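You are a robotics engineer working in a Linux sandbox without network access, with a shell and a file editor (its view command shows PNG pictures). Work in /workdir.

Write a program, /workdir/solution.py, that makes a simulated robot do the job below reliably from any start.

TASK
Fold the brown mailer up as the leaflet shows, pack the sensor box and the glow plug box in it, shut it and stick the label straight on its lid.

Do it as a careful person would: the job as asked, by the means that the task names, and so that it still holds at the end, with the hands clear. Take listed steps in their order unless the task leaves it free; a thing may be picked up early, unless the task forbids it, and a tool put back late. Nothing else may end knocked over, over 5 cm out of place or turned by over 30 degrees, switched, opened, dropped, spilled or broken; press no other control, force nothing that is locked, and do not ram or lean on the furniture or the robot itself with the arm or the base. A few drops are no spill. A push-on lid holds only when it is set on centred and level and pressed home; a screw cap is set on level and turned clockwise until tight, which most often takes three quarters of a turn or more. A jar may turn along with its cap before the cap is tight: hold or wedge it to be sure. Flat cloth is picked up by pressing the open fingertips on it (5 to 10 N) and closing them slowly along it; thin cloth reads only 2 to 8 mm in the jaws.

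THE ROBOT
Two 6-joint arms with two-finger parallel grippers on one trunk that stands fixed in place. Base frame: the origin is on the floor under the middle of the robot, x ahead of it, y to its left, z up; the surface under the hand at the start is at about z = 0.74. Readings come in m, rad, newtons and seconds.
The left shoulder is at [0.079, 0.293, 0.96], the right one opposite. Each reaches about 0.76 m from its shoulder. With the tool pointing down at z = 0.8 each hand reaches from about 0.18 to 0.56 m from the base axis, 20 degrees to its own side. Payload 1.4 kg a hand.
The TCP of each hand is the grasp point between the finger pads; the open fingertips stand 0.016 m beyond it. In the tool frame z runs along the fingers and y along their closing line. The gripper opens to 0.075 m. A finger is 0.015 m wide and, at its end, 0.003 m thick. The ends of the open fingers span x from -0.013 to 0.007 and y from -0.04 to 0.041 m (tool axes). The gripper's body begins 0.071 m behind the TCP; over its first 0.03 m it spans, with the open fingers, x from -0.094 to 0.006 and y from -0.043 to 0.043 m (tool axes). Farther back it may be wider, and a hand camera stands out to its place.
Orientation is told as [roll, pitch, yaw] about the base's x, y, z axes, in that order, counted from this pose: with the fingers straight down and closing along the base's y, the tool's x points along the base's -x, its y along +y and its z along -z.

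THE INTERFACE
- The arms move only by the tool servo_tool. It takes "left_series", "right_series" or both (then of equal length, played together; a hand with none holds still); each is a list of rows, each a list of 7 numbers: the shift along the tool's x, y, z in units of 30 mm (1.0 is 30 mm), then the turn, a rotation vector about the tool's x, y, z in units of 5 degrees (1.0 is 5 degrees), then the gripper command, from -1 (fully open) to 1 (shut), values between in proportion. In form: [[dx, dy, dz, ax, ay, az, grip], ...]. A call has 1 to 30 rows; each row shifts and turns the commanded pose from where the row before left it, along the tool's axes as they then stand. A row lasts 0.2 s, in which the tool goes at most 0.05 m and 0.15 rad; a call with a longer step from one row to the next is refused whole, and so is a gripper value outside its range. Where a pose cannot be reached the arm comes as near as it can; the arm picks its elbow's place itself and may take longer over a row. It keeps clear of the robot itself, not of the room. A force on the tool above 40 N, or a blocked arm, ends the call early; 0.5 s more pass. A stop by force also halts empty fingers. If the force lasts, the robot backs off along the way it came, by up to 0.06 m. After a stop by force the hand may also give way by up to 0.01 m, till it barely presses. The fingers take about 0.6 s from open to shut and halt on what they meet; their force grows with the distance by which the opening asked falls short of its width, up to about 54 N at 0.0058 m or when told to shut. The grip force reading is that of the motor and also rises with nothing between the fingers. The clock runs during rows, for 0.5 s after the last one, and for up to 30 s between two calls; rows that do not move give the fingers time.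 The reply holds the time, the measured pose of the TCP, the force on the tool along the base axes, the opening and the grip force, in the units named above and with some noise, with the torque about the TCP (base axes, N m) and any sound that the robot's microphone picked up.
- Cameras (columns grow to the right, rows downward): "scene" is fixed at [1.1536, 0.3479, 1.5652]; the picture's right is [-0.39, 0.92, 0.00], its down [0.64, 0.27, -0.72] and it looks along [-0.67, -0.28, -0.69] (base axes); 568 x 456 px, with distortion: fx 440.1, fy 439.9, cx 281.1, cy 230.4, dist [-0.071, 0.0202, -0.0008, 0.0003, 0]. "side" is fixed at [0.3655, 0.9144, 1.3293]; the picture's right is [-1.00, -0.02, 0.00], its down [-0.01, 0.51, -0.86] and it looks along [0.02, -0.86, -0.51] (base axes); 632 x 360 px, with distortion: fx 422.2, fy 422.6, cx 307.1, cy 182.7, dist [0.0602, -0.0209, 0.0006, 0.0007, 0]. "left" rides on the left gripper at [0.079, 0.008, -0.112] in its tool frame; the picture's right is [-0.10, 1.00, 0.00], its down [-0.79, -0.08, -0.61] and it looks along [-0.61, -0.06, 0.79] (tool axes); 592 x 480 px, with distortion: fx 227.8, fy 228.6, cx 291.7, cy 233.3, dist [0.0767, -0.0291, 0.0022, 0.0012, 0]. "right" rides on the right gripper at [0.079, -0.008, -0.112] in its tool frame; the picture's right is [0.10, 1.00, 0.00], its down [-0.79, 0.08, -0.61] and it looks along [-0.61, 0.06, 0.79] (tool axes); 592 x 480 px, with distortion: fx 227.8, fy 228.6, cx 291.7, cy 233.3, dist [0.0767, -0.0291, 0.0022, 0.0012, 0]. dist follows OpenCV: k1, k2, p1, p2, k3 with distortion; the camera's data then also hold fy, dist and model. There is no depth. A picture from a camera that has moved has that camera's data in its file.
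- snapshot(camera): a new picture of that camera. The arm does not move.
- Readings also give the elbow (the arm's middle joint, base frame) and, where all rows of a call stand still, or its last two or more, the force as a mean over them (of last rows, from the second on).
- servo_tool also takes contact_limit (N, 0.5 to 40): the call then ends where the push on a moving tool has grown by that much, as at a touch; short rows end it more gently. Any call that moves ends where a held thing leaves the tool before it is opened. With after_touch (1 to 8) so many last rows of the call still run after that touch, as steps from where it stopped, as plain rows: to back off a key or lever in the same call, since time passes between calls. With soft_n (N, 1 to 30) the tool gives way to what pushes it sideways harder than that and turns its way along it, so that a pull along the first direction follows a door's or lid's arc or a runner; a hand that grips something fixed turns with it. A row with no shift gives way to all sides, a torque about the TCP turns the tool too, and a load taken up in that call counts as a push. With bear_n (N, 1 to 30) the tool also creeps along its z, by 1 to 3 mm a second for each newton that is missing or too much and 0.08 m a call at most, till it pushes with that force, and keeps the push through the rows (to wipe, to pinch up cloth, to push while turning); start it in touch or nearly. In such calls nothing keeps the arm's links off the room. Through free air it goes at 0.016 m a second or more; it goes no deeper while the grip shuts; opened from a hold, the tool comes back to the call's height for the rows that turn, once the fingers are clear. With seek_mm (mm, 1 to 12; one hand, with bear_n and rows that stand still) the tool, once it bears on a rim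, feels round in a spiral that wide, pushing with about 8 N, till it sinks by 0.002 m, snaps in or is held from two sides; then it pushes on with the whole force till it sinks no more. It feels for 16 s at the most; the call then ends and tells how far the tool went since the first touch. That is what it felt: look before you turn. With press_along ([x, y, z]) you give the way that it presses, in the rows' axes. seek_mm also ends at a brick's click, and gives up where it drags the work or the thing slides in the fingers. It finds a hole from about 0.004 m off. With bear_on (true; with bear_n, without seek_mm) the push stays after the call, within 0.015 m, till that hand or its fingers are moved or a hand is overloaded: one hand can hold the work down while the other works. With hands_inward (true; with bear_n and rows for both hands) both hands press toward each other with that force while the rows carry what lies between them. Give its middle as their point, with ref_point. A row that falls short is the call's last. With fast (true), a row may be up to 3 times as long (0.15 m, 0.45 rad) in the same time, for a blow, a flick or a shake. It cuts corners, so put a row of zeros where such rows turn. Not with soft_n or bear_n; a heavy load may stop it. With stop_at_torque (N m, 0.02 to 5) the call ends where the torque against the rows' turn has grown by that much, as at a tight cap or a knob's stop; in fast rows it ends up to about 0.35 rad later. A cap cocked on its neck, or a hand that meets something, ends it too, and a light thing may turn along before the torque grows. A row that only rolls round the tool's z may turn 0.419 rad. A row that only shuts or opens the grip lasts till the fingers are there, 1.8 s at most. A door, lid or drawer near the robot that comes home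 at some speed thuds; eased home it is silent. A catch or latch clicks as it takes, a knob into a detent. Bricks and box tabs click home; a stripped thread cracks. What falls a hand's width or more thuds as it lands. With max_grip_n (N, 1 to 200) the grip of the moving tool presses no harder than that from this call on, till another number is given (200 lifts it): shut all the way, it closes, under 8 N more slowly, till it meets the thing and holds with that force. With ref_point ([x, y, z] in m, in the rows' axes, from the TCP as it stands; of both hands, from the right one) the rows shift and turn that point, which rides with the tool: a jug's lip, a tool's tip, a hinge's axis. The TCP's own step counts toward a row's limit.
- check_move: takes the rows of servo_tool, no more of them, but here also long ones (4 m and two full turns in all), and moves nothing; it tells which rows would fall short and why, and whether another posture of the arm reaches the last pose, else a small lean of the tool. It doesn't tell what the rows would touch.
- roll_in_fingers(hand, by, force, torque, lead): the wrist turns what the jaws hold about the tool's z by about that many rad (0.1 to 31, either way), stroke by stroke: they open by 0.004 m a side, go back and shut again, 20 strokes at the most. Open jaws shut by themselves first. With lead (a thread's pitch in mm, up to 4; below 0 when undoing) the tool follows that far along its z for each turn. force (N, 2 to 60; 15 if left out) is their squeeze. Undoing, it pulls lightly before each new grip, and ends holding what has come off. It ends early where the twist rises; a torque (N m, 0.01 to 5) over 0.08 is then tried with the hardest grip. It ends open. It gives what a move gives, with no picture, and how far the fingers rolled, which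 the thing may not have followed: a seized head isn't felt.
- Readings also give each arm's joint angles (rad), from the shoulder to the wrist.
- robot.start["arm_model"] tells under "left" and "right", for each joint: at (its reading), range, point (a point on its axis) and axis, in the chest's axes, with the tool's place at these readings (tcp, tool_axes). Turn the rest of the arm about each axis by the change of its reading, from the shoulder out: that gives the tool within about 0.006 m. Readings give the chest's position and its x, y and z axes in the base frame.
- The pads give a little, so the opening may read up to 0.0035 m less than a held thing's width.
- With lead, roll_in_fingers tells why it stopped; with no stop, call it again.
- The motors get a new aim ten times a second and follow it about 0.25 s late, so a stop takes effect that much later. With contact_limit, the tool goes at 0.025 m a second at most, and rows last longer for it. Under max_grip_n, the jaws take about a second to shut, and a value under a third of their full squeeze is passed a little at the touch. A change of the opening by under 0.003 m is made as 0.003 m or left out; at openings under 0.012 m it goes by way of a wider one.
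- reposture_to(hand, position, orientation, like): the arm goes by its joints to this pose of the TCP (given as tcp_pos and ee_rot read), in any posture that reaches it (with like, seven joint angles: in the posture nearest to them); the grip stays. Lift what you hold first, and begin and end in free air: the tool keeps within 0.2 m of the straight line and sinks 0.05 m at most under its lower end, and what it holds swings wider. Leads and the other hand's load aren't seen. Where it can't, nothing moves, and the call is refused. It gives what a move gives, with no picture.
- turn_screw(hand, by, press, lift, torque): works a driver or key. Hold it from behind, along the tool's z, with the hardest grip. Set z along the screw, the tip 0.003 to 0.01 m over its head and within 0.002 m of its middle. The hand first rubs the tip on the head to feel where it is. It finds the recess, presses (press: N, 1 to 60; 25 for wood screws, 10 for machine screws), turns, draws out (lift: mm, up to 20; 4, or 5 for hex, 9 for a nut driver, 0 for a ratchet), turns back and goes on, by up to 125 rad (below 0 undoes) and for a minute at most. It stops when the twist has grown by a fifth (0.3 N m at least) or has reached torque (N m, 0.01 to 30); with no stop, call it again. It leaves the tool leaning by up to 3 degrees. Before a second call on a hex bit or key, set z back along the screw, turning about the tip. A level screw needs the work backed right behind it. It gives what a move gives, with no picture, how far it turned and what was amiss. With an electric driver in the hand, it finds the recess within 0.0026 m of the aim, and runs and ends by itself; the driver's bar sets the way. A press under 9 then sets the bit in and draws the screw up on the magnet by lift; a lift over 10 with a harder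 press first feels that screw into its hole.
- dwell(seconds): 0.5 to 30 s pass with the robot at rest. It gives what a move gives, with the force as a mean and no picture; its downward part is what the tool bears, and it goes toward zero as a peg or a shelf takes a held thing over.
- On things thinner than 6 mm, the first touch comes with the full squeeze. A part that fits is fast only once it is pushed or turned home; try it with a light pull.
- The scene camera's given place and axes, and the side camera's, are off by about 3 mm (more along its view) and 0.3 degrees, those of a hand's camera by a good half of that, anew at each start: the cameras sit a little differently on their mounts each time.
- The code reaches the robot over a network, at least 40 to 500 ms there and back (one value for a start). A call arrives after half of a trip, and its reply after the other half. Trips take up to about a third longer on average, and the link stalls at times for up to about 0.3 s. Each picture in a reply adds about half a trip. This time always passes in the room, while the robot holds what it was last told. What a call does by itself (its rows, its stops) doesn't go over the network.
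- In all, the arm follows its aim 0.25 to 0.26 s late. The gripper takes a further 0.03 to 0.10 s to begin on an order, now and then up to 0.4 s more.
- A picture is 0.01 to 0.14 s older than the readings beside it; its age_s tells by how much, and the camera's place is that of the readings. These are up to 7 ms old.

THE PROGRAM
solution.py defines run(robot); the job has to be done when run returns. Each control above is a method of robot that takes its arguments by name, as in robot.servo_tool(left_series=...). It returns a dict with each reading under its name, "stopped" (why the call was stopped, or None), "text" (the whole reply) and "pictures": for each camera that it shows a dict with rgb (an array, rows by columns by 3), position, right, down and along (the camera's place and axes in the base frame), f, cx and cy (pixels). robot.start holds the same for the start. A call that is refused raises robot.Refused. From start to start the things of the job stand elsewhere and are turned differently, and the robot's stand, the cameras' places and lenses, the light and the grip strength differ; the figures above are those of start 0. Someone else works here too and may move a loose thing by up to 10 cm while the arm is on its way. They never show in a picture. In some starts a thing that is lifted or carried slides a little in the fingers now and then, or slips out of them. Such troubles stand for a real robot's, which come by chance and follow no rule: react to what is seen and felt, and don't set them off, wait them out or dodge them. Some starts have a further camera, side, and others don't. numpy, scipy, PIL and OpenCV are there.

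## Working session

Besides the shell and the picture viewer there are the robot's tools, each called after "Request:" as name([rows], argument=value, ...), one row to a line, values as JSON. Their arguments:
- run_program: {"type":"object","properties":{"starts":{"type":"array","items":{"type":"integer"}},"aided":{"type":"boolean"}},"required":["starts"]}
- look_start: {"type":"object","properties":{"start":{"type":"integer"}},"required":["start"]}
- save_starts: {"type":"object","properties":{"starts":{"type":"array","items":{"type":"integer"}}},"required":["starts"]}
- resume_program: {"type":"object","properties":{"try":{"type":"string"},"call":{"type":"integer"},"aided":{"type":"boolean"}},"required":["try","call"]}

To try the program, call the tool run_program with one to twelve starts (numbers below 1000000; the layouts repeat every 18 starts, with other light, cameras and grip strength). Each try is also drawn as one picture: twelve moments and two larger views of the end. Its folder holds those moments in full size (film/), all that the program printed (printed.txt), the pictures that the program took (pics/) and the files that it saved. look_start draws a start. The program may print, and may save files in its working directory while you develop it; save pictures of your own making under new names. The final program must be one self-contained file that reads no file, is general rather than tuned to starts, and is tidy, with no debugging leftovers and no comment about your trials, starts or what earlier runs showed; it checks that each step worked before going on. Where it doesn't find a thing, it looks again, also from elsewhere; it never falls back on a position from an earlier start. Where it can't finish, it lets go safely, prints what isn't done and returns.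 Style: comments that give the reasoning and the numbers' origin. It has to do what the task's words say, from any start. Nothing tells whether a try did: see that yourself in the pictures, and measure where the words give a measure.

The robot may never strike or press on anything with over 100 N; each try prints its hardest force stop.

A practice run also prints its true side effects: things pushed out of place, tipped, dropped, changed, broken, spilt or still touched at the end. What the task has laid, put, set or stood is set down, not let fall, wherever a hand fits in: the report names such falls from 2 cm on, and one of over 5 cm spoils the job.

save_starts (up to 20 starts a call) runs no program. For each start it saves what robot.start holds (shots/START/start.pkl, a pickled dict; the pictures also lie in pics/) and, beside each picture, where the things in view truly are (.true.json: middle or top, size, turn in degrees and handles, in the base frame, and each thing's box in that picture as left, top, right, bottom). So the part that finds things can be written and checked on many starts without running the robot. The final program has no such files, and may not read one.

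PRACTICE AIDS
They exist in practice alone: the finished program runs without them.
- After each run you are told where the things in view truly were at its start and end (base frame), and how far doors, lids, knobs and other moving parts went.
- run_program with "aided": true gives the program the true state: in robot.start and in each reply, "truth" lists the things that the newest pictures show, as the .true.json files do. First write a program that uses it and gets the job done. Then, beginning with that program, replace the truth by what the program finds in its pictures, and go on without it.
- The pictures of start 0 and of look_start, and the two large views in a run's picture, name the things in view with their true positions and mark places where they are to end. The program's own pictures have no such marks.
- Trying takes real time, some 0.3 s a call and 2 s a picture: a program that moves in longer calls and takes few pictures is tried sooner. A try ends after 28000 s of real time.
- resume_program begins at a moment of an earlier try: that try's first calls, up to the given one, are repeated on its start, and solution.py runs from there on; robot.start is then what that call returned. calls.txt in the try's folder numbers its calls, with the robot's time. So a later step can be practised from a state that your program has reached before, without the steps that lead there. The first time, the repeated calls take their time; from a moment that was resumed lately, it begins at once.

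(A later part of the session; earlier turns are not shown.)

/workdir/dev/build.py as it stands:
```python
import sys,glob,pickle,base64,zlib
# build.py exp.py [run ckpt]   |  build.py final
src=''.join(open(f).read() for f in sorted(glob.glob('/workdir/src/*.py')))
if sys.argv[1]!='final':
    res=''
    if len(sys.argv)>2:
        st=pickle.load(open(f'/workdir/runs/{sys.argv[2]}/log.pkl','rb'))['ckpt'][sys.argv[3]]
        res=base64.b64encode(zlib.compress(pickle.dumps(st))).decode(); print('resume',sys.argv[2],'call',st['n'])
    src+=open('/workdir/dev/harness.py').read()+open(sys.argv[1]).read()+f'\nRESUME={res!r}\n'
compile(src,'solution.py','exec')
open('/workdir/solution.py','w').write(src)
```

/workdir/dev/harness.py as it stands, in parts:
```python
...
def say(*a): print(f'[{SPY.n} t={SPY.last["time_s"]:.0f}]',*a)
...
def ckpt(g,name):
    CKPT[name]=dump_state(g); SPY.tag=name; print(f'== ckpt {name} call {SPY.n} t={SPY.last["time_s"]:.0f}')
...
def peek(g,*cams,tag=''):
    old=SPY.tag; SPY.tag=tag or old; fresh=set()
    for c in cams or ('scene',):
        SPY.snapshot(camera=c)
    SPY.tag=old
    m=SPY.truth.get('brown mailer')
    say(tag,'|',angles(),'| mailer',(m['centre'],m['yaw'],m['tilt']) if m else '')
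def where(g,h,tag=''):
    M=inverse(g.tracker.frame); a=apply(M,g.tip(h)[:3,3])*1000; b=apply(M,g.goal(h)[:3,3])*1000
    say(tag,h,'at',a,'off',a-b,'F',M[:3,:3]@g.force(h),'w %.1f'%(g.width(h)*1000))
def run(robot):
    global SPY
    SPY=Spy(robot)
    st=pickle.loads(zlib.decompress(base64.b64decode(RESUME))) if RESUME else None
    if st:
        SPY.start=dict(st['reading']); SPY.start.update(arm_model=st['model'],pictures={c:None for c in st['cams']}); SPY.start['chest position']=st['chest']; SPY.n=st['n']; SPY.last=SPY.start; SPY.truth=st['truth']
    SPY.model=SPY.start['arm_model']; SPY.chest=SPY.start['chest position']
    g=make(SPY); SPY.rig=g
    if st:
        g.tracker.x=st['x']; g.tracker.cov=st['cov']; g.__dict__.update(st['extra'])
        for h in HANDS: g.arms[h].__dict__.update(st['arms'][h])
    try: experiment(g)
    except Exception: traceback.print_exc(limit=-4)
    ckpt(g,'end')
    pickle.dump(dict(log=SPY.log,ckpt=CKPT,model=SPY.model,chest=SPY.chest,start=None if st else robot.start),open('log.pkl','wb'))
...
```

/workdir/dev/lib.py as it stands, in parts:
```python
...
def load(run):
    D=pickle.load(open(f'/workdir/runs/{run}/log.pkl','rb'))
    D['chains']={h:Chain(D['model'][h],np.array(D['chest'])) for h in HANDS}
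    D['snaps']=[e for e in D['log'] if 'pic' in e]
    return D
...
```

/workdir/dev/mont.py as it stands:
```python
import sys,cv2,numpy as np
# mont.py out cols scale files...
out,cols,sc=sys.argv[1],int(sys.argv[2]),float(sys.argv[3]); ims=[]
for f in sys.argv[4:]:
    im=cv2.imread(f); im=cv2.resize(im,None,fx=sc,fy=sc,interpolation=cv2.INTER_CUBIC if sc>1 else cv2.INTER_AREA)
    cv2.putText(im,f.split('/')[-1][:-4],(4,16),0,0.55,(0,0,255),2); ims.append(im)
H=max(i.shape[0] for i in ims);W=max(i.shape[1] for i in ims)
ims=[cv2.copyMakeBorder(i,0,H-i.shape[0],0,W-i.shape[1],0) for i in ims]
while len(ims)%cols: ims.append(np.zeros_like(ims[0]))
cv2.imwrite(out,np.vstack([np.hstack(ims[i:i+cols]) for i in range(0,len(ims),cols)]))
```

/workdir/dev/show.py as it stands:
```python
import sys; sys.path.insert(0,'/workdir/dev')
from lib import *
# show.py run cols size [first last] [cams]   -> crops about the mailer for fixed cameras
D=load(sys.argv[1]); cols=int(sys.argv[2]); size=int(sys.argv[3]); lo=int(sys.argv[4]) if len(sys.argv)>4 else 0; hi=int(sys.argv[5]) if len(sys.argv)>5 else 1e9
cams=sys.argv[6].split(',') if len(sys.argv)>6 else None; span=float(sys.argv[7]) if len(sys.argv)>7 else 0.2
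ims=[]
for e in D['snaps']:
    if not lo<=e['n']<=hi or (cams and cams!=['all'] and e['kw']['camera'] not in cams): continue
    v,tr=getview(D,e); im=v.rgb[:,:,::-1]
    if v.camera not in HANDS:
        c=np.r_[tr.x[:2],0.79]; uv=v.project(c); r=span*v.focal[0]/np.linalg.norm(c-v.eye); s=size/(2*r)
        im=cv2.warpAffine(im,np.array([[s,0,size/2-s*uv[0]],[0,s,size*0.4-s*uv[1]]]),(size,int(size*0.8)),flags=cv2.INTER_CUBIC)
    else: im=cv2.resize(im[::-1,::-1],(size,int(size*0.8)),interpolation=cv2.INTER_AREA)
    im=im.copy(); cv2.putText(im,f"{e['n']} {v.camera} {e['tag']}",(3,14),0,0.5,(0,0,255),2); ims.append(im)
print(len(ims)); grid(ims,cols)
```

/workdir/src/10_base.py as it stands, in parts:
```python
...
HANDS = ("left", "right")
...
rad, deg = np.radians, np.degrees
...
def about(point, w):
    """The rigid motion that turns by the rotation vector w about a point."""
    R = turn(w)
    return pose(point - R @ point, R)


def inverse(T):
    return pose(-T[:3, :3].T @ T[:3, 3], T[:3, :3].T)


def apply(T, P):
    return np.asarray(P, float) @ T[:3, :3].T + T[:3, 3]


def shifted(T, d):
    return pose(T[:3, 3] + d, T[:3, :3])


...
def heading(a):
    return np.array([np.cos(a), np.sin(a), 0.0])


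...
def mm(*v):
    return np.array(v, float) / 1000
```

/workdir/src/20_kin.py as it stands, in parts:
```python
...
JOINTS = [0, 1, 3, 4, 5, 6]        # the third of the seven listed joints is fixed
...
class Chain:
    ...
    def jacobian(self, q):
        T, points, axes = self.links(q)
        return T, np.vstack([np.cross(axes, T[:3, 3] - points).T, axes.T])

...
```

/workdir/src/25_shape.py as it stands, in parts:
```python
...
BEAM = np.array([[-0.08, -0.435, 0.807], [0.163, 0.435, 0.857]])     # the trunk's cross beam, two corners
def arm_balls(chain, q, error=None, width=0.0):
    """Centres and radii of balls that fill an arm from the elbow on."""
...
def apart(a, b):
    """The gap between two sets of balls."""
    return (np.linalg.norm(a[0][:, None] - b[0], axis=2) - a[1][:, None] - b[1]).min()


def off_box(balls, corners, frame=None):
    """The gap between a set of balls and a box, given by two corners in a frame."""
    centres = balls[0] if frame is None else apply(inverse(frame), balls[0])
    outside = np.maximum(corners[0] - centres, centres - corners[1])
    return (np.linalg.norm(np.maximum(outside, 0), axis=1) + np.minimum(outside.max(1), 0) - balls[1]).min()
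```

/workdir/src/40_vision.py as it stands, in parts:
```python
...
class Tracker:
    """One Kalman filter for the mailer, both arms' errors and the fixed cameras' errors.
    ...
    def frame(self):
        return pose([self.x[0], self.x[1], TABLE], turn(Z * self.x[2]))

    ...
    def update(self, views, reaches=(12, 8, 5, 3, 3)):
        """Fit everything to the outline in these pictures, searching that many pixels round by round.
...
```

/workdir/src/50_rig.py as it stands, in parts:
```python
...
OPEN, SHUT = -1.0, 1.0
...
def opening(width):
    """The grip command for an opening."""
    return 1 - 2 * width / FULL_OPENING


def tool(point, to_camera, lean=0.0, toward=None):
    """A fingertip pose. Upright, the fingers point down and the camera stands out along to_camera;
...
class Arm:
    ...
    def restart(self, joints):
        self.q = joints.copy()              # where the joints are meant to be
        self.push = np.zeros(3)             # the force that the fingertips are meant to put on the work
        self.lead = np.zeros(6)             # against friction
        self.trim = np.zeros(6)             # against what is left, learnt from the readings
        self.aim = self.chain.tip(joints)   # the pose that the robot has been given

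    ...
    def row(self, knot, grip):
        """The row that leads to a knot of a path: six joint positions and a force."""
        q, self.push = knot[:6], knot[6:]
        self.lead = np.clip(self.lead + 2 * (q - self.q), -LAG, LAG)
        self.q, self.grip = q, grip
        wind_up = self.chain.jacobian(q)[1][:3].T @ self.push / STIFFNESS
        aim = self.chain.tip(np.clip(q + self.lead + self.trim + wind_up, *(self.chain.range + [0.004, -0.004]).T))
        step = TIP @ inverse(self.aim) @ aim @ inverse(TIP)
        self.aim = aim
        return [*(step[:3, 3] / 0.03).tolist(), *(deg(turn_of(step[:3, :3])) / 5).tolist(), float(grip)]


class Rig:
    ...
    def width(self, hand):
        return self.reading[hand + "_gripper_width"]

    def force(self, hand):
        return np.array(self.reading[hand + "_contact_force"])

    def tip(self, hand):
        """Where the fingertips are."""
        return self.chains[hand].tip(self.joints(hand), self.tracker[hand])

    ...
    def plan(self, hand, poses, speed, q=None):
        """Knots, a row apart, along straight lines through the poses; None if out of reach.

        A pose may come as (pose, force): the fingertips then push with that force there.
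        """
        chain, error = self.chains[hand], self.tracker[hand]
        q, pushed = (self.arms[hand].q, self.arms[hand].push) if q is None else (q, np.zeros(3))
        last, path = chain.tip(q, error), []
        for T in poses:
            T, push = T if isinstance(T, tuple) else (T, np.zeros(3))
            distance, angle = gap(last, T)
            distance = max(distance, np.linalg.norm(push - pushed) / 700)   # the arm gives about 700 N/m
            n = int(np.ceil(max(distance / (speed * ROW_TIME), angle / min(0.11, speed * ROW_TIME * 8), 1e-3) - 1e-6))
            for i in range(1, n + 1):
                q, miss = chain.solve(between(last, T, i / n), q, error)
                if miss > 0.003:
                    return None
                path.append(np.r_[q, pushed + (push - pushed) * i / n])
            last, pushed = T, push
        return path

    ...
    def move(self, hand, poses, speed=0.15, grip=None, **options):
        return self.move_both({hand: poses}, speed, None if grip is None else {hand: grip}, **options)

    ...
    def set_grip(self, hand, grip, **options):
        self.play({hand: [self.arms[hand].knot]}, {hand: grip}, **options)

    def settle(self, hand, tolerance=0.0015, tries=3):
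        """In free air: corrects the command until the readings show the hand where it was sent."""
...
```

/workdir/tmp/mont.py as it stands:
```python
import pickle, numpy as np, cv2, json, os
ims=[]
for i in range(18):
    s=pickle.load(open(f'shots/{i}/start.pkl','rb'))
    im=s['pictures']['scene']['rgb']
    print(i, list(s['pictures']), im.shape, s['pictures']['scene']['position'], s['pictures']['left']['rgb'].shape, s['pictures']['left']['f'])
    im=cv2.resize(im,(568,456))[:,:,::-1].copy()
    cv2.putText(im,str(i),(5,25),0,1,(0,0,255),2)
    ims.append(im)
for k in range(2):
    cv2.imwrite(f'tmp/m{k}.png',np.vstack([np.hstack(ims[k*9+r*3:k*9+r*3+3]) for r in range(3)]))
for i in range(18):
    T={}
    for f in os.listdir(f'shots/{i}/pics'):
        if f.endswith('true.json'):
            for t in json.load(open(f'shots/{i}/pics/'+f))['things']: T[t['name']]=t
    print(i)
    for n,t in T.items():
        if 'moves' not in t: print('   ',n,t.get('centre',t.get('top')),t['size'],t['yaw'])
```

```bash
cd /workdir && python3 - <<'EOF'
import re
s=open('src/50_rig.py').read()
s=s.replace("""            distance = max(distance, np.linalg.norm(push - pushed) / 700)   # the arm gives about 700 N/m
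""","""            distance = max(distance, np.linalg.norm(push - pushed) / 700)   # the arm gives about 700 N/m
            angle += 0.02 * np.linalg.norm((push - pushed)[:2])             # and the wrist 0.02 rad/N
""")
open('src/50_rig.py','w').write(s)
EOF
cat > dev/e5.py <<'EOF'
def experiment(g):
    tr=g.tracker
    def W(x,y,z,cam,lean=0,to=None): return tr.frame@tool(mm(x,y,z),heading(rad(cam)),lean,None if to is None else heading(rad(to)))
    def F(*f): return tr.frame[:3,:3]@np.array(f,float)
    H=W(60,0,3,-90,30,0)
    g.move('right',[shifted(H,0.04*Z)],grip=opening(0.0)); g.move('right',[H,(H,-15*Z)],speed=0.06)
    def P(x,z,lean=0): return W(x,0,z,-90,lean,180)
    f=4
    def P(x,z,lean=0): return W(x-6,0,z,180,lean,0)
    g.move('left',[P(-245,30)],grip=SHUT); g.move('left',[P(-240,0),(P(-240,0),F(0,0,-2))],speed=0.05)
    g.move('left',[(P(-231.5,0),F(1,0,-2)),(P(-231.5,0),F(f,0,-2))],speed=0.03)
    def arc(a,r=100):
        a=rad(a); return (P(-231.5+r-r*np.cos(a),r*np.sin(a),deg(a)*0.3),F(f*np.cos(a),0,-f*np.sin(a)*0.5))
    a0=0
    for a in (15,25,35,45,55,65,80):
        g.move('left',[arc(b) for b in np.linspace(a0,a,4)[1:]],speed=0.02); a0=a; where(g,'left'); peek(g,'scene')
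    g.move('left',[P(-220,110),P(-250,60)],0.05); peek(g,'scene')
    g.robot.dwell(seconds=10); peek(g,'scene')
EOF
python3 dev/build.py dev/e5.py 009_start5 dragged
```

```text
resume 009_start5 call 34
```

Request:
resume_program(try="009_start5", call=34, aided=true)

```text
start 5: the program ran to its end; ended at 105 s after 23 calls; force stops 0; side effects: po mailer is still touched; picture: runs/014_start5/film.png
truly, at the start (base frame, m): brown mailer middle [0.344, 0.004, 0.741], turned -88.0 degrees; sensor box middle [0.43, 0.476, 0.75], turned -87.0 degrees; brown mailer inside top [0.348, 0.004, 0.743], turned -88.0 degrees; glow plug box middle [0.455, 0.292, 0.749], turned 173.0 degrees; label middle [0.396, -0.409, 0.815], turned -106.0 degrees; brown mailer left inner wall middle [0.337, 0.204, 0.741], turned to 0.0 degrees (shut 90.0, open 0.0); brown mailer left wall top middle [0.338, 0.168, 0.741], turned to 0.0 degrees (shut 90.0, open 0.0); brown mailer front wall middle [0.257, 0.001, 0.741], turned to 0.0 degrees (shut 90.0, open 0.0); brown mailer right front ear middle [0.261, -0.113, 0.741], turned to -0.0 degrees (shut 90.0, open 0.0); brown mailer left outer wall middle [0.34, 0.131, 0.741], turned to -0.0 degrees (shut 90.0, open 0.0); brown mailer right outer wall middle [0.348, -0.123, 0.741], turned to -0.0 degrees (shut 90.0, open 0.0); brown mailer left front ear middle [0.254, 0.115, 0.741], turned to -0.0 degrees (shut 90.0, open 0.0); brown mailer left back ear middle [0.426, 0.12, 0.741], turned to 0.0 degrees (shut 90.0, open 0.0); brown mailer right wall top middle [0.349, -0.16, 0.741], turned to 0.0 degrees (shut 90.0, open 0.0); brown mailer right inner wall middle [0.35, -0.196, 0.741], turned to 0.0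 degrees (shut 90.0, open 0.0); brown mailer back wall middle [0.431, 0.007, 0.741], turned to -0.0 degrees (shut 90.0, open 0.0)
truly, at the end (base frame, m): brown mailer middle [0.378, 0.004, 0.741], turned -88.0 degrees; sensor box middle [0.43, 0.476, 0.75], turned -87.0 degrees; brown mailer inside top [0.382, 0.004, 0.743], turned -88.0 degrees; glow plug box middle [0.455, 0.292, 0.749], turned 173.0 degrees; label middle [0.396, -0.409, 0.815], turned -106.0 degrees; brown mailer right outer wall middle [0.381, -0.123, 0.741], turned to 0.0 degrees (shut 90.0, open 0.0); brown mailer left inner wall middle [0.372, 0.204, 0.743], turned to 1.1 degrees (shut 90.0, open 0.0); brown mailer right wall top middle [0.383, -0.16, 0.741], turned to 0.0 degrees (shut 90.0, open 0.0); brown mailer right back ear middle [0.467, -0.107, 0.742], turned to 0.0 degrees (shut 90.0, open 0.0); brown mailer right front ear middle [0.295, -0.112, 0.742], turned to 0.0 degrees (shut 90.0, open 0.0); brown mailer back wall middle [0.465, 0.007, 0.741], turned to 0.0 degrees (shut 90.0, open 0.0); brown mailer front wall middle [0.291, 0.001, 0.742], turned to 0.0 degrees (shut 90.0, open 0.0); brown mailer left wall top middle [0.373, 0.168, 0.742], turned to 1.0 degrees (shut 90.0, open 0.0); brown mailer right inner wall middle [0.384, -0.196, 0.741], turned to -0.0 degrees (shut 90.0, open 0.0); brown mailer left outer wall middle [0.374, 0.131, 0.742], turned to 0.0 degrees (shut 90.0, open 0.0); brown mailer right lid wing middle [0.554, -0.098, 0.742], turned to 0.0 degrees (shut 90.0, open 0.0)
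truly, parts that move: brown mailer left inner wall turns from 90 (shut) to 0 (open) degrees: 0 at the start, 0 to 1.1 on the way, 1.1 at the end; brown mailer left wall top turns from 90 (shut) to 0 (open) degrees: 0 at the start, 0 to 1 on the way, 1 at the end; brown mailer front wall turns from 90 (shut) to 0 (open) degrees: 0 at the start, 0 to 0 on the way, 0 at the end; brown mailer right front ear turns from 90 (shut) to 0 (open) degrees: -0 at the start, -0 to -0 on the way, 0 at the end; brown mailer left outer wall turns from 90 (shut) to 0 (open) degrees: -0 at the start, -0 to -0 on the way, 0 at the end; brown mailer right outer wall turns from 90 (shut) to 0 (open) degrees: -0 at the start, -0 to -0 on the way, 0 at the end; brown mailer left front ear turns from 90 (shut) to 0 (open) degrees: -0 at the start, -0 to -0 on the way, 0 at the end; brown mailer left back ear turns from 90 (shut) to 0 (open) degrees: 0 at the start, 0 to 0 on the way, 0 at the end
[40 t=74]  left at [-213.     8.2   25.2] off [21.1  8.2 -0.7] F [1.2 2.9 0. ] w 0.0
[41 t=74]  | left inner wall=1 left wall top=1 | mailer ([0.378, 0.004, 0.741], -88.0, 0)
[42 t=77]  left at [-207.1    7.1   40.1] off [21.   7.1 -2.2] F [-0.8 -0.3 -0.3] w 0.0
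[43 t=77]  | left inner wall=1 left wall top=1 | mailer ([0.378, 0.004, 0.741], -88.0, 0)
[44 t=79]  left at [-200.5    7.7   56. ] off [18.9  7.7 -1.4] F [-1.4 -1.4 -0.5] w 0.0
[45 t=79]  | left inner wall=1 left wall top=1 | mailer ([0.378, 0.004, 0.741], -88.0, 0)
[46 t=82]  left at [-191.4    4.5   64.8] off [16.7  4.5 -5.9] F [-1.6 -1.8  1. ] w 0.0
[47 t=82]  | left inner wall=1 left wall top=1 | mailer ([0.378, 0.004, 0.741], -88.0, 0)
[48 t=84]  left at [-181.2    4.3   75.9] off [13.7  4.3 -6. ] F [-2.4 -2.9  0.8] w 0.0
[49 t=84]  | left inner wall=1 left wall top=1 | mailer ([0.378, 0.004, 0.741], -88.0, 0)
[50 t=86]  left at [-168.4    2.9   84.1] off [11.3  2.9 -6.5] F [-1.9 -1.  -0.9] w 0.0
[51 t=86]  | left inner wall=1 left wall top=1 | mailer ([0.378, 0.004, 0.741], -88.0, 0)
[52 t=89]  left at [-147.9    1.1   91.8] off [ 6.9  1.1 -6.7] F [-2.5 -1.7 -0.8] w 0.0
[53 t=89]  | left inner wall=1 left wall top=1 | mailer ([0.378, 0.004, 0.741], -88.0, 0)
[55 t=94]  | left inner wall=1 left wall top=1 | mailer ([0.378, 0.004, 0.741], -88.0, 0)
[57 t=105]  | left inner wall=1 left wall top=1 | mailer ([0.378, 0.004, 0.741], -88.0, 0)
== ckpt end call 57 t=105
```

```bash
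cd /workdir && python3 - <<'EOF'
s=open('src/50_rig.py').read()
s=s.replace("self.push = np.zeros(3)             # the force that the fingertips are meant to put on the work","self.push = np.zeros(6)             # force and torque that the fingertips are to put on the work")
s=s.replace("six joint positions and a force.","six joint positions, a force and a torque.")
s=s.replace("self.chain.jacobian(q)[1][:3].T @ self.push","self.chain.jacobian(q)[1].T @ self.push")
s=s.replace("if q is None else (q, np.zeros(3))","if q is None else (q, np.zeros(6))")
s=s.replace("""            T, push = T if isinstance(T, tuple) else (T, np.zeros(3))
""","""            T, push = T if isinstance(T, tuple) else (T, [])
            push = np.r_[push, np.zeros(6 - len(push))]
""")
s=s.replace("np.linalg.norm(push - pushed) / 700","np.linalg.norm((push - pushed)[:3]) / 700")
open('src/50_rig.py','w').write(s)
EOF
cat > dev/e5.py <<'EOF'
def experiment(g):
    tr=g.tracker; M=tr.frame; h='right'
    def W(x,y,z,cam,lean=0,to=None): return tr.frame@tool(mm(x,y,z),heading(rad(cam)),lean,None if to is None else heading(rad(to)))
    def F(*f): return tr.frame[:3,:3]@np.array(f,float)
    g.move('left',tool([0.33,0.27,0.9],-X))
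    x=40; piv=apply(M,mm(x,-50,2.8))
    def P(a,N=0,w=75,z=0):
        T=shifted(about(piv,-M[:3,0]*rad(a))@W(x,-50-w/2,2.8,0),Z*z/1000)
        return (T,np.r_[-N*Z,np.cross(piv-T[:3,3],-N*Z)])
    g.move(h,[P(-3,z=30)],grip=OPEN); g.settle(h); g.move(h,[P(-3),(P(-3)[0],-12*Z)],speed=0.05); where(g,h); peek(g,h)
    g.set_grip(h,SHUT,max_grip_n=6); where(g,h); say(g.reading['right_finger_force']); peek(g,h)
    w=g.width(h)*1000; piv=apply(g.tip(h),[0,np.sign(g.tip(h)[:3,1]@M[:3,1])*w/2000,0]); say(apply(inverse(M),piv)*1000)
    piv=apply(M,mm(x,-50-(75-w)/2,2.8))
    def P(a,N=0,z=0):
        T=shifted(about(piv,-M[:3,0]*rad(a))@W(x,-50-37.5,2.8,0),Z*z/1000)
        return (T,np.r_[-N*Z,np.cross(piv-T[:3,3],-N*Z)])
    a0=-3
    for a in (5,15,25,35,45):
        g.move(h,[P(b,15) for b in np.linspace(a0,a,3)[1:]],speed=0.03); a0=a; where(g,h); peek(g,h)
    g.set_grip(h,OPEN); g.move(h,[P(45,z=10),P(20,z=50)],0.06); peek(g,h,'scene'); g.robot.dwell(seconds=10); peek(g,h)
    ckpt(g,'front1')
EOF
python3 dev/build.py dev/e5.py 009_start5 dragged; python3 - <<'EOF'
# old checkpoints hold a 3-vector push
s=open('/workdir/dev/harness.py').read()
s=s.replace("for h in HANDS: g.arms[h].__dict__.update(st['arms'][h])","for h in HANDS: g.arms[h].__dict__.update(st['arms'][h]); g.arms[h].push=np.r_[g.arms[h].push,np.zeros(6)][:6]")
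open('/workdir/dev/harness.py','w').write(s)
EOF
python3 dev/build.py dev/e5.py 009_start5 dragged
```

```text
resume 009_start5 call 34
resume 009_start5 call 34
```

Request:
resume_program(try="009_start5", call=34, aided=true)

```text
start 5: the program ran to its end; ended at 84 s after 14 calls; force stops 0; side effects: po mailer front is still touched; picture: runs/015_start5/film.png
truly, at the start (base frame, m): brown mailer middle [0.344, 0.004, 0.741], turned -88.0 degrees; sensor box middle [0.43, 0.476, 0.75], turned -87.0 degrees; brown mailer inside top [0.348, 0.004, 0.743], turned -88.0 degrees; glow plug box middle [0.455, 0.292, 0.749], turned 173.0 degrees; label middle [0.396, -0.409, 0.815], turned -106.0 degrees; brown mailer left inner wall middle [0.337, 0.204, 0.741], turned to 0.0 degrees (shut 90.0, open 0.0); brown mailer left wall top middle [0.338, 0.168, 0.741], turned to 0.0 degrees (shut 90.0, open 0.0); brown mailer front wall middle [0.257, 0.001, 0.741], turned to 0.0 degrees (shut 90.0, open 0.0); brown mailer right front ear middle [0.261, -0.113, 0.741], turned to -0.0 degrees (shut 90.0, open 0.0); brown mailer left outer wall middle [0.34, 0.131, 0.741], turned to -0.0 degrees (shut 90.0, open 0.0); brown mailer right outer wall middle [0.348, -0.123, 0.741], turned to -0.0 degrees (shut 90.0, open 0.0); brown mailer left front ear middle [0.254, 0.115, 0.741], turned to -0.0 degrees (shut 90.0, open 0.0); brown mailer left back ear middle [0.426, 0.12, 0.741], turned to 0.0 degrees (shut 90.0, open 0.0); brown mailer right wall top middle [0.349, -0.16, 0.741], turned to 0.0 degrees (shut 90.0, open 0.0); brown mailer right inner wall middle [0.35, -0.196, 0.741], turned to 0.0 degrees (shut 90.0, open 0.0); brown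 mailer back wall middle [0.431, 0.007, 0.741], turned to -0.0 degrees (shut 90.0, open 0.0)
truly, at the end (base frame, m): brown mailer middle [0.368, 0.005, 0.742], turned -89.0 degrees; sensor box middle [0.43, 0.476, 0.75], turned -87.0 degrees; brown mailer inside top [0.372, 0.005, 0.743], turned -89.0 degrees; glow plug box middle [0.455, 0.292, 0.749], turned 173.0 degrees; label middle [0.396, -0.409, 0.815], turned -106.0 degrees; brown mailer front wall middle [0.281, 0.004, 0.743], turned to 1.9 degrees (shut 90.0, open 0.0); brown mailer right front ear middle [0.284, -0.11, 0.743], turned to 0.0 degrees (shut 90.0, open 0.0); brown mailer right outer wall middle [0.37, -0.122, 0.742], turned to 0.0 degrees (shut 90.0, open 0.0); brown mailer right wall top middle [0.371, -0.159, 0.742], turned to -0.0 degrees (shut 90.0, open 0.0); brown mailer back wall middle [0.456, 0.006, 0.742], turned to -0.0 degrees (shut 90.0, open 0.0); brown mailer right back ear middle [0.456, -0.108, 0.742], turned to 0.0 degrees (shut 90.0, open 0.0); brown mailer left front ear middle [0.281, 0.118, 0.743], turned to 0.0 degrees (shut 90.0, open 0.0); brown mailer right inner wall middle [0.371, -0.195, 0.742], turned to 0.0 degrees (shut 90.0, open 0.0); brown mailer left outer wall middle [0.367, 0.132, 0.742], turned to 0.0 degrees (shut 90.0, open 0.0); brown mailer left inner wall middle [0.366, 0.205, 0.742], turned to 0.0 degrees (shut 90.0, open 0.0); brown mailer left wall top middle [0.366, 0.169, 0.742], turned to 0.0 degrees (shut 90.0, open 0.0)
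truly, parts that move: brown mailer left inner wall turns from 90 (shut) to 0 (open) degrees: 0 at the start, 0 to 0 on the way, 0 at the end; brown mailer left wall top turns from 90 (shut) to 0 (open) degrees: 0 at the start, 0 to 0 on the way, 0 at the end; brown mailer front wall turns from 90 (shut) to 0 (open) degrees: 0 at the start, 0 to 17.3 on the way, 1.9 at the end; brown mailer right front ear turns from 90 (shut) to 0 (open) degrees: -0 at the start, -0 to -0 on the way, 0 at the end; brown mailer left outer wall turns from 90 (shut) to 0 (open) degrees: -0 at the start, -0 to -0 on the way, 0 at the end; brown mailer right outer wall turns from 90 (shut) to 0 (open) degrees: -0 at the start, -0 to -0 on the way, 0 at the end; brown mailer left front ear turns from 90 (shut) to 0 (open) degrees: -0 at the start, -0 to -0 on the way, 0 at the end; brown mailer left back ear turns from 90 (shut) to 0 (open) degrees: 0 at the start, 0 to 0 on the way, 0 at the end
[37 t=69]  right at [ 41.5 -89.5   0.7] off [ 1.5 -2.1 -0.1] F [-1.2  1.8 14.3] w 74.5
[38 t=69]  |  | mailer ([0.378, 0.004, 0.742], -88.0, 0)
[39 t=75]  right at [ 41.4 -91.7   0.5] off [ 1.4 -4.2 -0.4] F [ 1.1 -1.4 13.4] w 67.5
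[39 t=75] 7.3
[40 t=75]  |  | mailer ([0.376, 0.004, 0.742], -88.0, 0)
[40 t=75] [ 41.4 -57.9   1.8]
[41 t=77]  right at [ 41.8 -90.7   4.3] off [ 1.8 -3.3 -1.4] F [ 0.8 -0.  13.7] w 67.5
[42 t=77]  | front wall=8 | mailer ([0.376, 0.004, 0.741], -88.0, 0)
[43 t=79]  right at [ 42.  -88.7  10.6] off [ 2.  -2.4 -0.9] F [ 1.5 -1.9 12.3] w 67.1
[44 t=79]  | front wall=17 | mailer ([0.376, 0.004, 0.741], -88.0, 0)
[45 t=81]  right at [ 41.1 -81.3  12.7] off [ 1.1  3.1 -4.3] F [ 2.8 -1.5 13.9] w 51.5
[46 t=81]  | front wall=2 | mailer ([0.375, 0.004, 0.742], -88.0, 0)
[47 t=83]  right at [ 38.1 -70.2   5.9] off [ -1.9  11.2 -16.2] F [-0.4  0.6  8.1] w 14.4
[48 t=83]  | front wall=2 | mailer ([0.371, 0.005, 0.742], -89.0, 0)
Traceback (most recent call last):
  File "solution.py", line 834, in run
    try: experiment(g)
         ~~~~~~~~~~^^^
  File "solution.py", line 857, in experiment
    g.move(h,[P(b,15) for b in np.linspace(a0,a,3)[1:]],speed=0.03); a0=a; where(g,h); peek(g,h)
    ~~~~~~^^^^^^^^^^^^^^^^^^^^^^^^^^^^^^^^^^^^^^^^^^^^^^^^^^^^^^^^^
  File "solution.py", line 749, in move
    return self.move_both({hand: poses}, speed, None if grip is None else {hand: grip}, **options)
           ~~~~~~~~~~~~~~^^^^^^^^^^^^^^^^^^^^^^^^^^^^^^^^^^^^^^^^^^^^^^^^^^^^^^^^^^^^^^^^^^^^^^^^^
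  File "solution.py", line 756, in move_both
    raise Failed(f"the {hand} hand cannot reach where it has to go")
<run_path>.Failed: the right hand cannot reach where it has to go
== ckpt end call 48 t=83
```

```bash
cd /workdir && python3 dev/show.py 015_start5 3 520 38 48 all 0.17
```

```text
6
```

View /workdir/tmp/a.png

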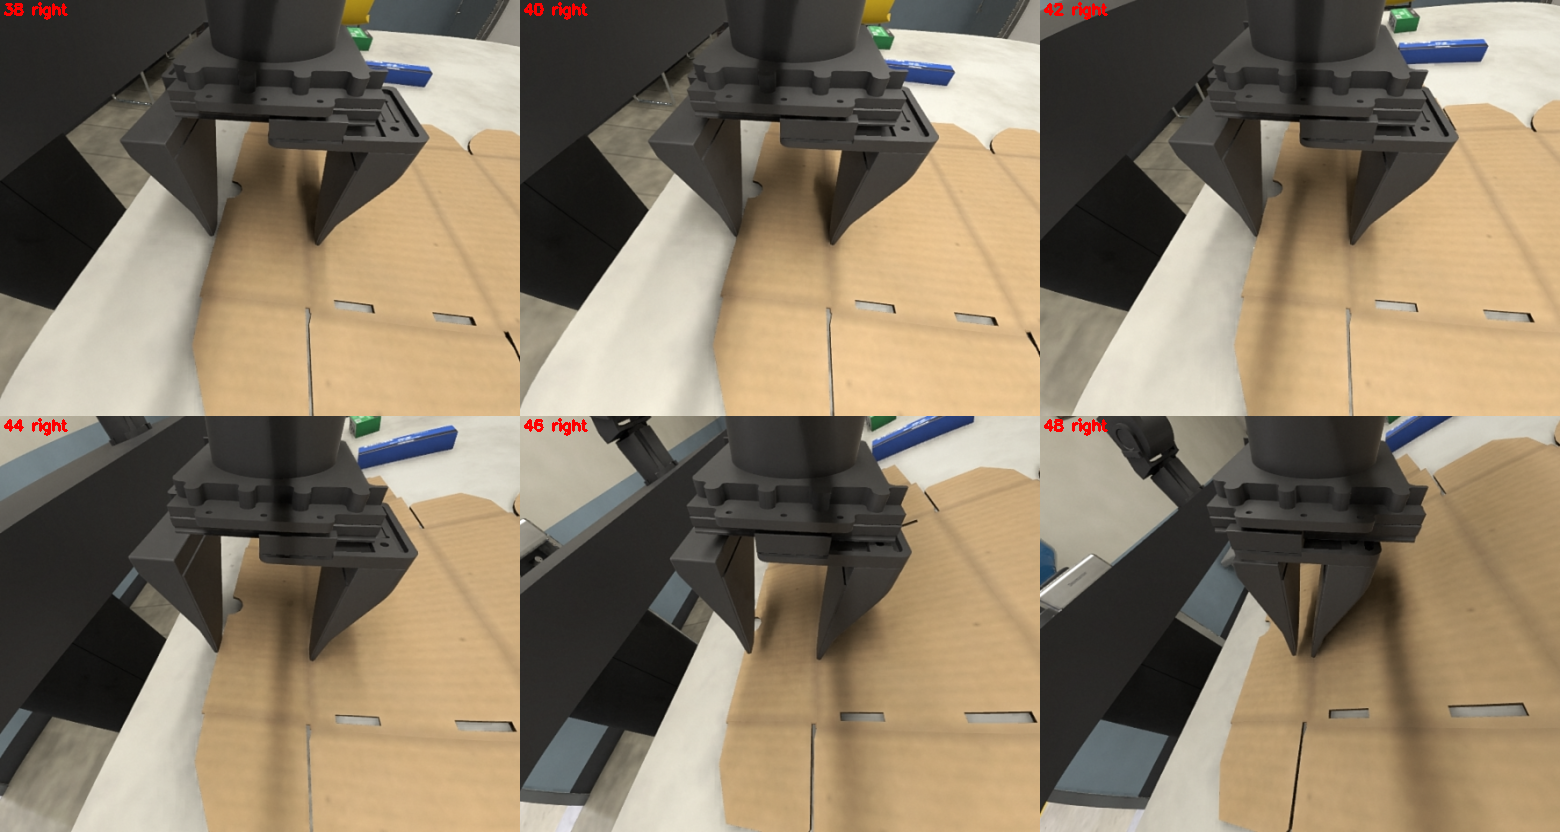

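```bash
cd /workdir && cat > dev/e5.py <<'EOF'
def experiment(g):
    tr=g.tracker; M=tr.frame; h='right'
    def W(x,y,z,cam,lean=0,to=None): return tr.frame@tool(mm(x,y,z),heading(rad(cam)),lean,None if to is None else heading(rad(to)))
    g.move('left',tool([0.33,0.27,0.9],-X))
    x=40; piv=apply(M,mm(x,-48,2.8))
    def P(a,N=0,w=75,z=0):
        T=shifted(about(piv,-M[:3,0]*rad(a))@W(x,-48-w/2,2.8,0),Z*z/1000)
        return (T,np.r_[-N*Z,np.cross(piv-T[:3,3],-N*Z)])
    g.move(h,[P(-3,z=30)],grip=OPEN); g.settle(h); g.move(h,[P(-3),(P(-3)[0],-20*Z)],speed=0.05); where(g,h)
    g.set_grip(h,opening(0.062),max_grip_n=14); where(g,h); say(g.reading['right_finger_force'])
    w=g.width(h)*1000
    piv=apply(M,mm(x,-48-(75-w)/2,2.8))
    def P(a,N=0,z=0):
        T=shifted(about(piv,-M[:3,0]*rad(a))@W(x,-48-37.5,2.8,0),Z*z/1000)
        return (T,np.r_[-N*Z,np.cross(piv-T[:3,3],-N*Z)])
    g.move(h,[P(b,22) for b in np.linspace(-3,30,7)[1:]],speed=0.05); where(g,h); say(g.reading['right_finger_force']); peek(g,h)
    g.set_grip(h,OPEN); g.move(h,[P(30,z=10),P(0,z=50)],0.06); peek(g,h); g.robot.dwell(seconds=10); peek(g,h)
    ckpt(g,'front1')
EOF
python3 dev/build.py dev/e5.py 009_start5 dragged
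```

```text
resume 009_start5 call 34
```

Request:
resume_program(try="009_start5", call=34, aided=true)

```text
start 5: the program ran to its end; ended at 92 s after 13 calls; force stops 0; side effects: none; picture: runs/016_start5/film.png
truly, at the start (base frame, m): brown mailer middle [0.344, 0.004, 0.741], turned -88.0 degrees; sensor box middle [0.43, 0.476, 0.75], turned -87.0 degrees; brown mailer inside top [0.348, 0.004, 0.743], turned -88.0 degrees; glow plug box middle [0.455, 0.292, 0.749], turned 173.0 degrees; label middle [0.396, -0.409, 0.815], turned -106.0 degrees; brown mailer left inner wall middle [0.337, 0.204, 0.741], turned to 0.0 degrees (shut 90.0, open 0.0); brown mailer left wall top middle [0.338, 0.168, 0.741], turned to 0.0 degrees (shut 90.0, open 0.0); brown mailer front wall middle [0.257, 0.001, 0.741], turned to 0.0 degrees (shut 90.0, open 0.0); brown mailer right front ear middle [0.261, -0.113, 0.741], turned to -0.0 degrees (shut 90.0, open 0.0); brown mailer left outer wall middle [0.34, 0.131, 0.741], turned to -0.0 degrees (shut 90.0, open 0.0); brown mailer right outer wall middle [0.348, -0.123, 0.741], turned to -0.0 degrees (shut 90.0, open 0.0); brown mailer left front ear middle [0.254, 0.115, 0.741], turned to -0.0 degrees (shut 90.0, open 0.0); brown mailer left back ear middle [0.426, 0.12, 0.741], turned to 0.0 degrees (shut 90.0, open 0.0); brown mailer right wall top middle [0.349, -0.16, 0.741], turned to 0.0 degrees (shut 90.0, open 0.0); brown mailer right inner wall middle [0.35, -0.196, 0.741], turned to 0.0 degrees (shut 90.0, open 0.0); brown mailer back wall middle [0.431, 0.007, 0.741], turned to -0.0 degrees (shut 90.0, open 0.0)
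truly, at the end (base frame, m): brown mailer middle [0.377, 0.004, 0.742], turned -88.0 degrees; sensor box middle [0.43, 0.476, 0.75], turned -87.0 degrees; brown mailer inside top [0.381, 0.004, 0.743], turned -88.0 degrees; glow plug box middle [0.455, 0.292, 0.749], turned 173.0 degrees; label middle [0.396, -0.409, 0.815], turned -106.0 degrees; brown mailer front wall middle [0.291, 0.002, 0.747], turned to 8.8 degrees (shut 90.0, open 0.0); brown mailer right front ear middle [0.295, -0.112, 0.746], turned to 0.0 degrees (shut 90.0, open 0.0); brown mailer right outer wall middle [0.381, -0.123, 0.742], turned to 0.0 degrees (shut 90.0, open 0.0); brown mailer right wall top middle [0.382, -0.16, 0.742], turned to 0.0 degrees (shut 90.0, open 0.0); brown mailer left front ear middle [0.288, 0.116, 0.746], turned to 0.0 degrees (shut 90.0, open 0.0); brown mailer left inner wall middle [0.372, 0.204, 0.742], turned to -0.0 degrees (shut 90.0, open 0.0); brown mailer back wall middle [0.465, 0.007, 0.742], turned to -0.0 degrees (shut 90.0, open 0.0); brown mailer right inner wall middle [0.383, -0.196, 0.742], turned to 0.0 degrees (shut 90.0, open 0.0); brown mailer right back ear middle [0.467, -0.107, 0.742], turned to 0.0 degrees (shut 90.0, open 0.0); brown mailer left outer wall middle [0.374, 0.131, 0.742], turned to 0.0 degrees (shut 90.0, open 0.0); brown mailer left wall top middle [0.373, 0.168, 0.742], turned to -0.0 degrees (shut 90.0, open 0.0)
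truly, parts that move: brown mailer left inner wall turns from 90 (shut) to 0 (open) degrees: 0 at the start, 0 to 0 on the way, -0 at the end; brown mailer left wall top turns from 90 (shut) to 0 (open) degrees: 0 at the start, 0 to 0 on the way, -0 at the end; brown mailer front wall turns from 90 (shut) to 0 (open) degrees: 0 at the start, 0 to 32.3 on the way, 8.8 at the end; brown mailer right front ear turns from 90 (shut) to 0 (open) degrees: -0 at the start, -0 to -0 on the way, 0 at the end; brown mailer left outer wall turns from 90 (shut) to 0 (open) degrees: -0 at the start, -0 to -0 on the way, 0 at the end; brown mailer right outer wall turns from 90 (shut) to 0 (open) degrees: -0 at the start, -0 to -0 on the way, 0 at the end; brown mailer left front ear turns from 90 (shut) to 0 (open) degrees: -0 at the start, -0 to -0 on the way, 0 at the end; brown mailer left back ear turns from 90 (shut) to 0 (open) degrees: 0 at the start, 0 to 0 on the way, 0 at the end
[39 t=71]  right at [ 39.3 -90.7  -0.6] off [-0.7 -5.3 -1.5] F [-0.   2.1 21.4] w 74.5
[40 t=73]  right at [ 40.6 -92.9  -0.7] off [ 0.6 -7.5 -1.5] F [ 0.1 -1.4 22.1] w 64.4
[40 t=73] 7.4
[41 t=76]  right at [ 40.6 -84.4  16.8] off [ 0.6 -3.2 -2.1] F [-1.6 -0.3 21.2] w 63.2
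[41 t=76] 10.9
[42 t=76]  | front wall=32 | mailer ([0.377, 0.004, 0.741], -88.0, 0)
[45 t=80]  | front wall=9 | mailer ([0.377, 0.004, 0.742], -88.0, 0)
[47 t=92]  | front wall=9 | mailer ([0.377, 0.004, 0.742], -88.0, 0)
== ckpt front1 call 47 t=92
== ckpt end call 47 t=92
```

```bash
cd /workdir && cat > dev/e5.py <<'EOF'
def experiment(g):
    tr=g.tracker; M=tr.frame; h='right'
    def W(x,y,z,cam,lean=0,to=None): return tr.frame@tool(mm(x,y,z),heading(rad(cam)),lean,None if to is None else heading(rad(to)))
    def F(*f): return tr.frame[:3,:3]@np.array(f,float)
    x=50
    def P(y,z,w=75): return W(x,y+w/2,z,0,12,0)
    g.move(h,[P(-125,40)],grip=OPEN,max_grip_n=200)
    H=W(-55,0,3,180,30,180)
    g.move('left',[shifted(H,0.05*Z)],grip=opening(0.05)); g.move('left',[H,(H,-20*Z)],speed=0.06); where(g,'left')
    g.move(h,[P(-125,4)],0.05)
    def arc(a,f,r=66.3,d=6):
        a=rad(a); t=3
        return (P(-54-r*np.cos(a),1.4+r*np.sin(a)-d),F(0,f*np.cos(a)+t*np.sin(a),-f*np.sin(a)+t*np.cos(a)))
    g.move(h,[(P(-119.5,4),F(0,0,0)),(P(-119.5,4),F(0,7,0))],0.03); where(g,h)
    g.move(h,[arc(a,7-a/12) for a in (15,20,30,40,50,60)],0.04); where(g,h); peek(g,h)
    g.move(h,[P(-125,50),P(-125,25)],0.05); peek(g,h,tag='free')
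    for y,z in ((-54,40),(-40,40),(-30,40),(-20,36)):
        g.move(h,[P(-90,z),(P(y,z),F(0,4,0))],0.06); where(g,h); peek(g,h)
        g.move(h,[P(-100,z)],0.06); peek(g,h,tag='free')
    g.robot.dwell(seconds=20); peek(g,h,'scene')
    ckpt(g,'front2')
EOF
python3 dev/build.py dev/e5.py 016_start5 front1
```

```text
resume 016_start5 call 47
```

Request:
resume_program(try="016_start5", call=47, aided=true)

```text
start 5: the program ran to its end; ended at 150 s after 28 calls; force stops 0; side effects: po mailer is still touched; picture: runs/017_start5/film.png
truly, at the start (base frame, m): brown mailer middle [0.344, 0.004, 0.741], turned -88.0 degrees; sensor box middle [0.43, 0.476, 0.75], turned -87.0 degrees; brown mailer inside top [0.348, 0.004, 0.743], turned -88.0 degrees; glow plug box middle [0.455, 0.292, 0.749], turned 173.0 degrees; label middle [0.396, -0.409, 0.815], turned -106.0 degrees; brown mailer left inner wall middle [0.337, 0.204, 0.741], turned to 0.0 degrees (shut 90.0, open 0.0); brown mailer left wall top middle [0.338, 0.168, 0.741], turned to 0.0 degrees (shut 90.0, open 0.0); brown mailer front wall middle [0.257, 0.001, 0.741], turned to 0.0 degrees (shut 90.0, open 0.0); brown mailer right front ear middle [0.261, -0.113, 0.741], turned to -0.0 degrees (shut 90.0, open 0.0); brown mailer left outer wall middle [0.34, 0.131, 0.741], turned to -0.0 degrees (shut 90.0, open 0.0); brown mailer right outer wall middle [0.348, -0.123, 0.741], turned to -0.0 degrees (shut 90.0, open 0.0); brown mailer left front ear middle [0.254, 0.115, 0.741], turned to -0.0 degrees (shut 90.0, open 0.0); brown mailer left back ear middle [0.426, 0.12, 0.741], turned to 0.0 degrees (shut 90.0, open 0.0); brown mailer right wall top middle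 [0.349, -0.16, 0.741], turned to 0.0 degrees (shut 90.0, open 0.0); brown mailer right inner wall middle [0.35, -0.196, 0.741], turned to 0.0 degrees (shut 90.0, open 0.0); brown mailer back wall middle [0.431, 0.007, 0.741], turned to -0.0 degrees (shut 90.0, open 0.0)
truly, at the end (base frame, m): brown mailer middle [0.381, 0.006, 0.741], turned -88.0 degrees; sensor box middle [0.43, 0.476, 0.75], turned -87.0 degrees; brown mailer inside top [0.385, 0.006, 0.743], turned -88.0 degrees; glow plug box middle [0.455, 0.292, 0.749], turned 173.0 degrees; label middle [0.396, -0.409, 0.815], turned -106.0 degrees; brown mailer left outer wall middle [0.376, 0.133, 0.742], turned to 0.0 degrees (shut 90.0, open 0.0); brown mailer front wall middle [0.295, 0.003, 0.748], turned to 11.2 degrees (shut 90.0, open 0.0); brown mailer right front ear middle [0.3, -0.111, 0.748], turned to 0.0 degrees (shut 90.0, open 0.0); brown mailer right outer wall middle [0.386, -0.121, 0.742], turned to 0.1 degrees (shut 90.0, open 0.0); brown mailer left front ear middle [0.291, 0.116, 0.748], turned to 0.0 degrees (shut 90.0, open 0.0); brown mailer left back ear middle [0.463, 0.123, 0.742], turned to 0.0 degrees (shut 90.0, open 0.0); brown mailer back wall middle [0.469, 0.01, 0.741], turned to -0.0 degrees (shut 90.0, open 0.0); brown mailer left wall top middle [0.375, 0.17, 0.742], turned to 0.0 degrees (shut 90.0, open 0.0); brown mailer right wall top middle [0.388, -0.158, 0.742], turned to 0.0 degrees (shut 90.0, open 0.0); brown mailer left inner wall middle [0.373, 0.206, 0.742], turned to -0.0 degrees (shut 90.0, open 0.0); brown mailer right back ear middle [0.472, -0.104, 0.742], turned to 0.0 degrees (shut 90.0, open 0.0)
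truly, parts that move: brown mailer left inner wall turns from 90 (shut) to 0 (open) degrees: 0 at the start, 0 to 0 on the way, -0 at the end; brown mailer left wall top turns from 90 (shut) to 0 (open) degrees: 0 at the start, 0 to 0 on the way, 0 at the end; brown mailer front wall turns from 90 (shut) to 0 (open) degrees: 0 at the start, 0 to 32.3 on the way, 11.2 at the end; brown mailer right front ear turns from 90 (shut) to 0 (open) degrees: -0 at the start, -0 to -0 on the way, 0 at the end; brown mailer left outer wall turns from 90 (shut) to 0 (open) degrees: -0 at the start, -0 to -0 on the way, 0 at the end; brown mailer right outer wall turns from 90 (shut) to 0 (open) degrees: -0 at the start, -0 to 0.1 on the way, 0.1 at the end; brown mailer left front ear turns from 90 (shut) to 0 (open) degrees: -0 at the start, -0 to -0 on the way, 0 at the end; brown mailer left back ear turns from 90 (shut) to 0 (open) degrees: 0 at the start, 0 to 0 on the way, 0 at the end
[50 t=99]  left at [-52.7  -7.8   3.7] off [ 2.3 -7.7  0.7] F [-1.4 -1.8 24.2] w 49.5
[52 t=103]  right at [ 64.2 -79.7   5.5] off [14.2  2.3  1.5] F [ 5.7 -9.2  1.6] w 74.9
[53 t=106]  right at [ 70.6 -59.9  37.8] off [ 20.6 -10.2 -15. ] F [ 3.7 -5.5 -6.3] w 74.9
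[54 t=106]  | front wall=11 | mailer ([0.38, 0.005, 0.741], -88.0, 0)
[56 t=108] free | front wall=11 | mailer ([0.38, 0.005, 0.741], -88.0, 0)
[57 t=111]  right at [53.  -2.2 44.4] off [ 3.  14.3  4.4] F [ 4.1 -4.6 -0.4] w 74.9
[58 t=111]  | front wall=11 | mailer ([0.381, 0.006, 0.741], -88.0, 0)
[60 t=113] free | front wall=11 | mailer ([0.381, 0.006, 0.741], -88.0, 0)
[61 t=115]  right at [49.6  2.3 48. ] off [-0.4  4.8  8. ] F [  7.1 -10.1   4.5] w 74.9
[62 t=115]  | front wall=11 | mailer ([0.381, 0.006, 0.741], -88.0, 0)
[64 t=118] free | front wall=11 | mailer ([0.381, 0.006, 0.741], -88.0, 0)
[65 t=120]  right at [47.7  5.3 48. ] off [-2.3 -2.2  8. ] F [ 3.5 -6.2  2.6] w 74.9
[66 t=120]  | front wall=11 | mailer ([0.381, 0.006, 0.741], -88.0, 0)
[68 t=123] free | front wall=11 | mailer ([0.381, 0.006, 0.741], -88.0, 0)
[69 t=125]  right at [48.5 14.2 47.4] off [-1.5 -3.3 11.4] F [ 4.  -8.4  4.9] w 74.9
[70 t=125]  | front wall=11 | mailer ([0.381, 0.006, 0.741], -88.0, 0)
[72 t=128] free | front wall=11 | mailer ([0.381, 0.006, 0.741], -88.0, 0)
[75 t=149]  | front wall=11 | mailer ([0.381, 0.006, 0.741], -88.0, 0)
== ckpt front2 call 75 t=149
== ckpt end call 75 t=149
```

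```bash
cd /workdir && python3 dev/show.py 017_start5 3 520 54 62 all 0.17 && python3 dev/mont.py tmp/b.png 3 0.9 runs/017_start5/film/0[2-4]*.png; python3 - <<'EOF'
import sys; sys.path.insert(0,'/workdir/dev')
from lib import *
D=load('017_start5'); tr=Tracker(D['chains'])
for e in D['log']:
    if e['name']=='servo_tool':
        tr.x=e['x']; B=[arm_balls(D['chains'][h],np.array(e['r'][h+'_joint angles'])[JOINTS],tr[h],e['r'][h+'_gripper_width']) for h in HANDS]
        print(e['n'],round(apart(*B)*1000),round(off_box(B[1],BEAM)*1000),end=' | ')
EOF
```

```text
5
48 184 71 | 49 7 71 | 50 13 57 | 51 2 68 | 52 1 79 | 53 -3 102 | 55 5 75 | 57 -12 155 | 59 -8 109 | 61 -10 160 | 63 -7 125 | 65 -10 165 | 67 -6 124 | 69 -9 174 | 71 -8 126 | 
```

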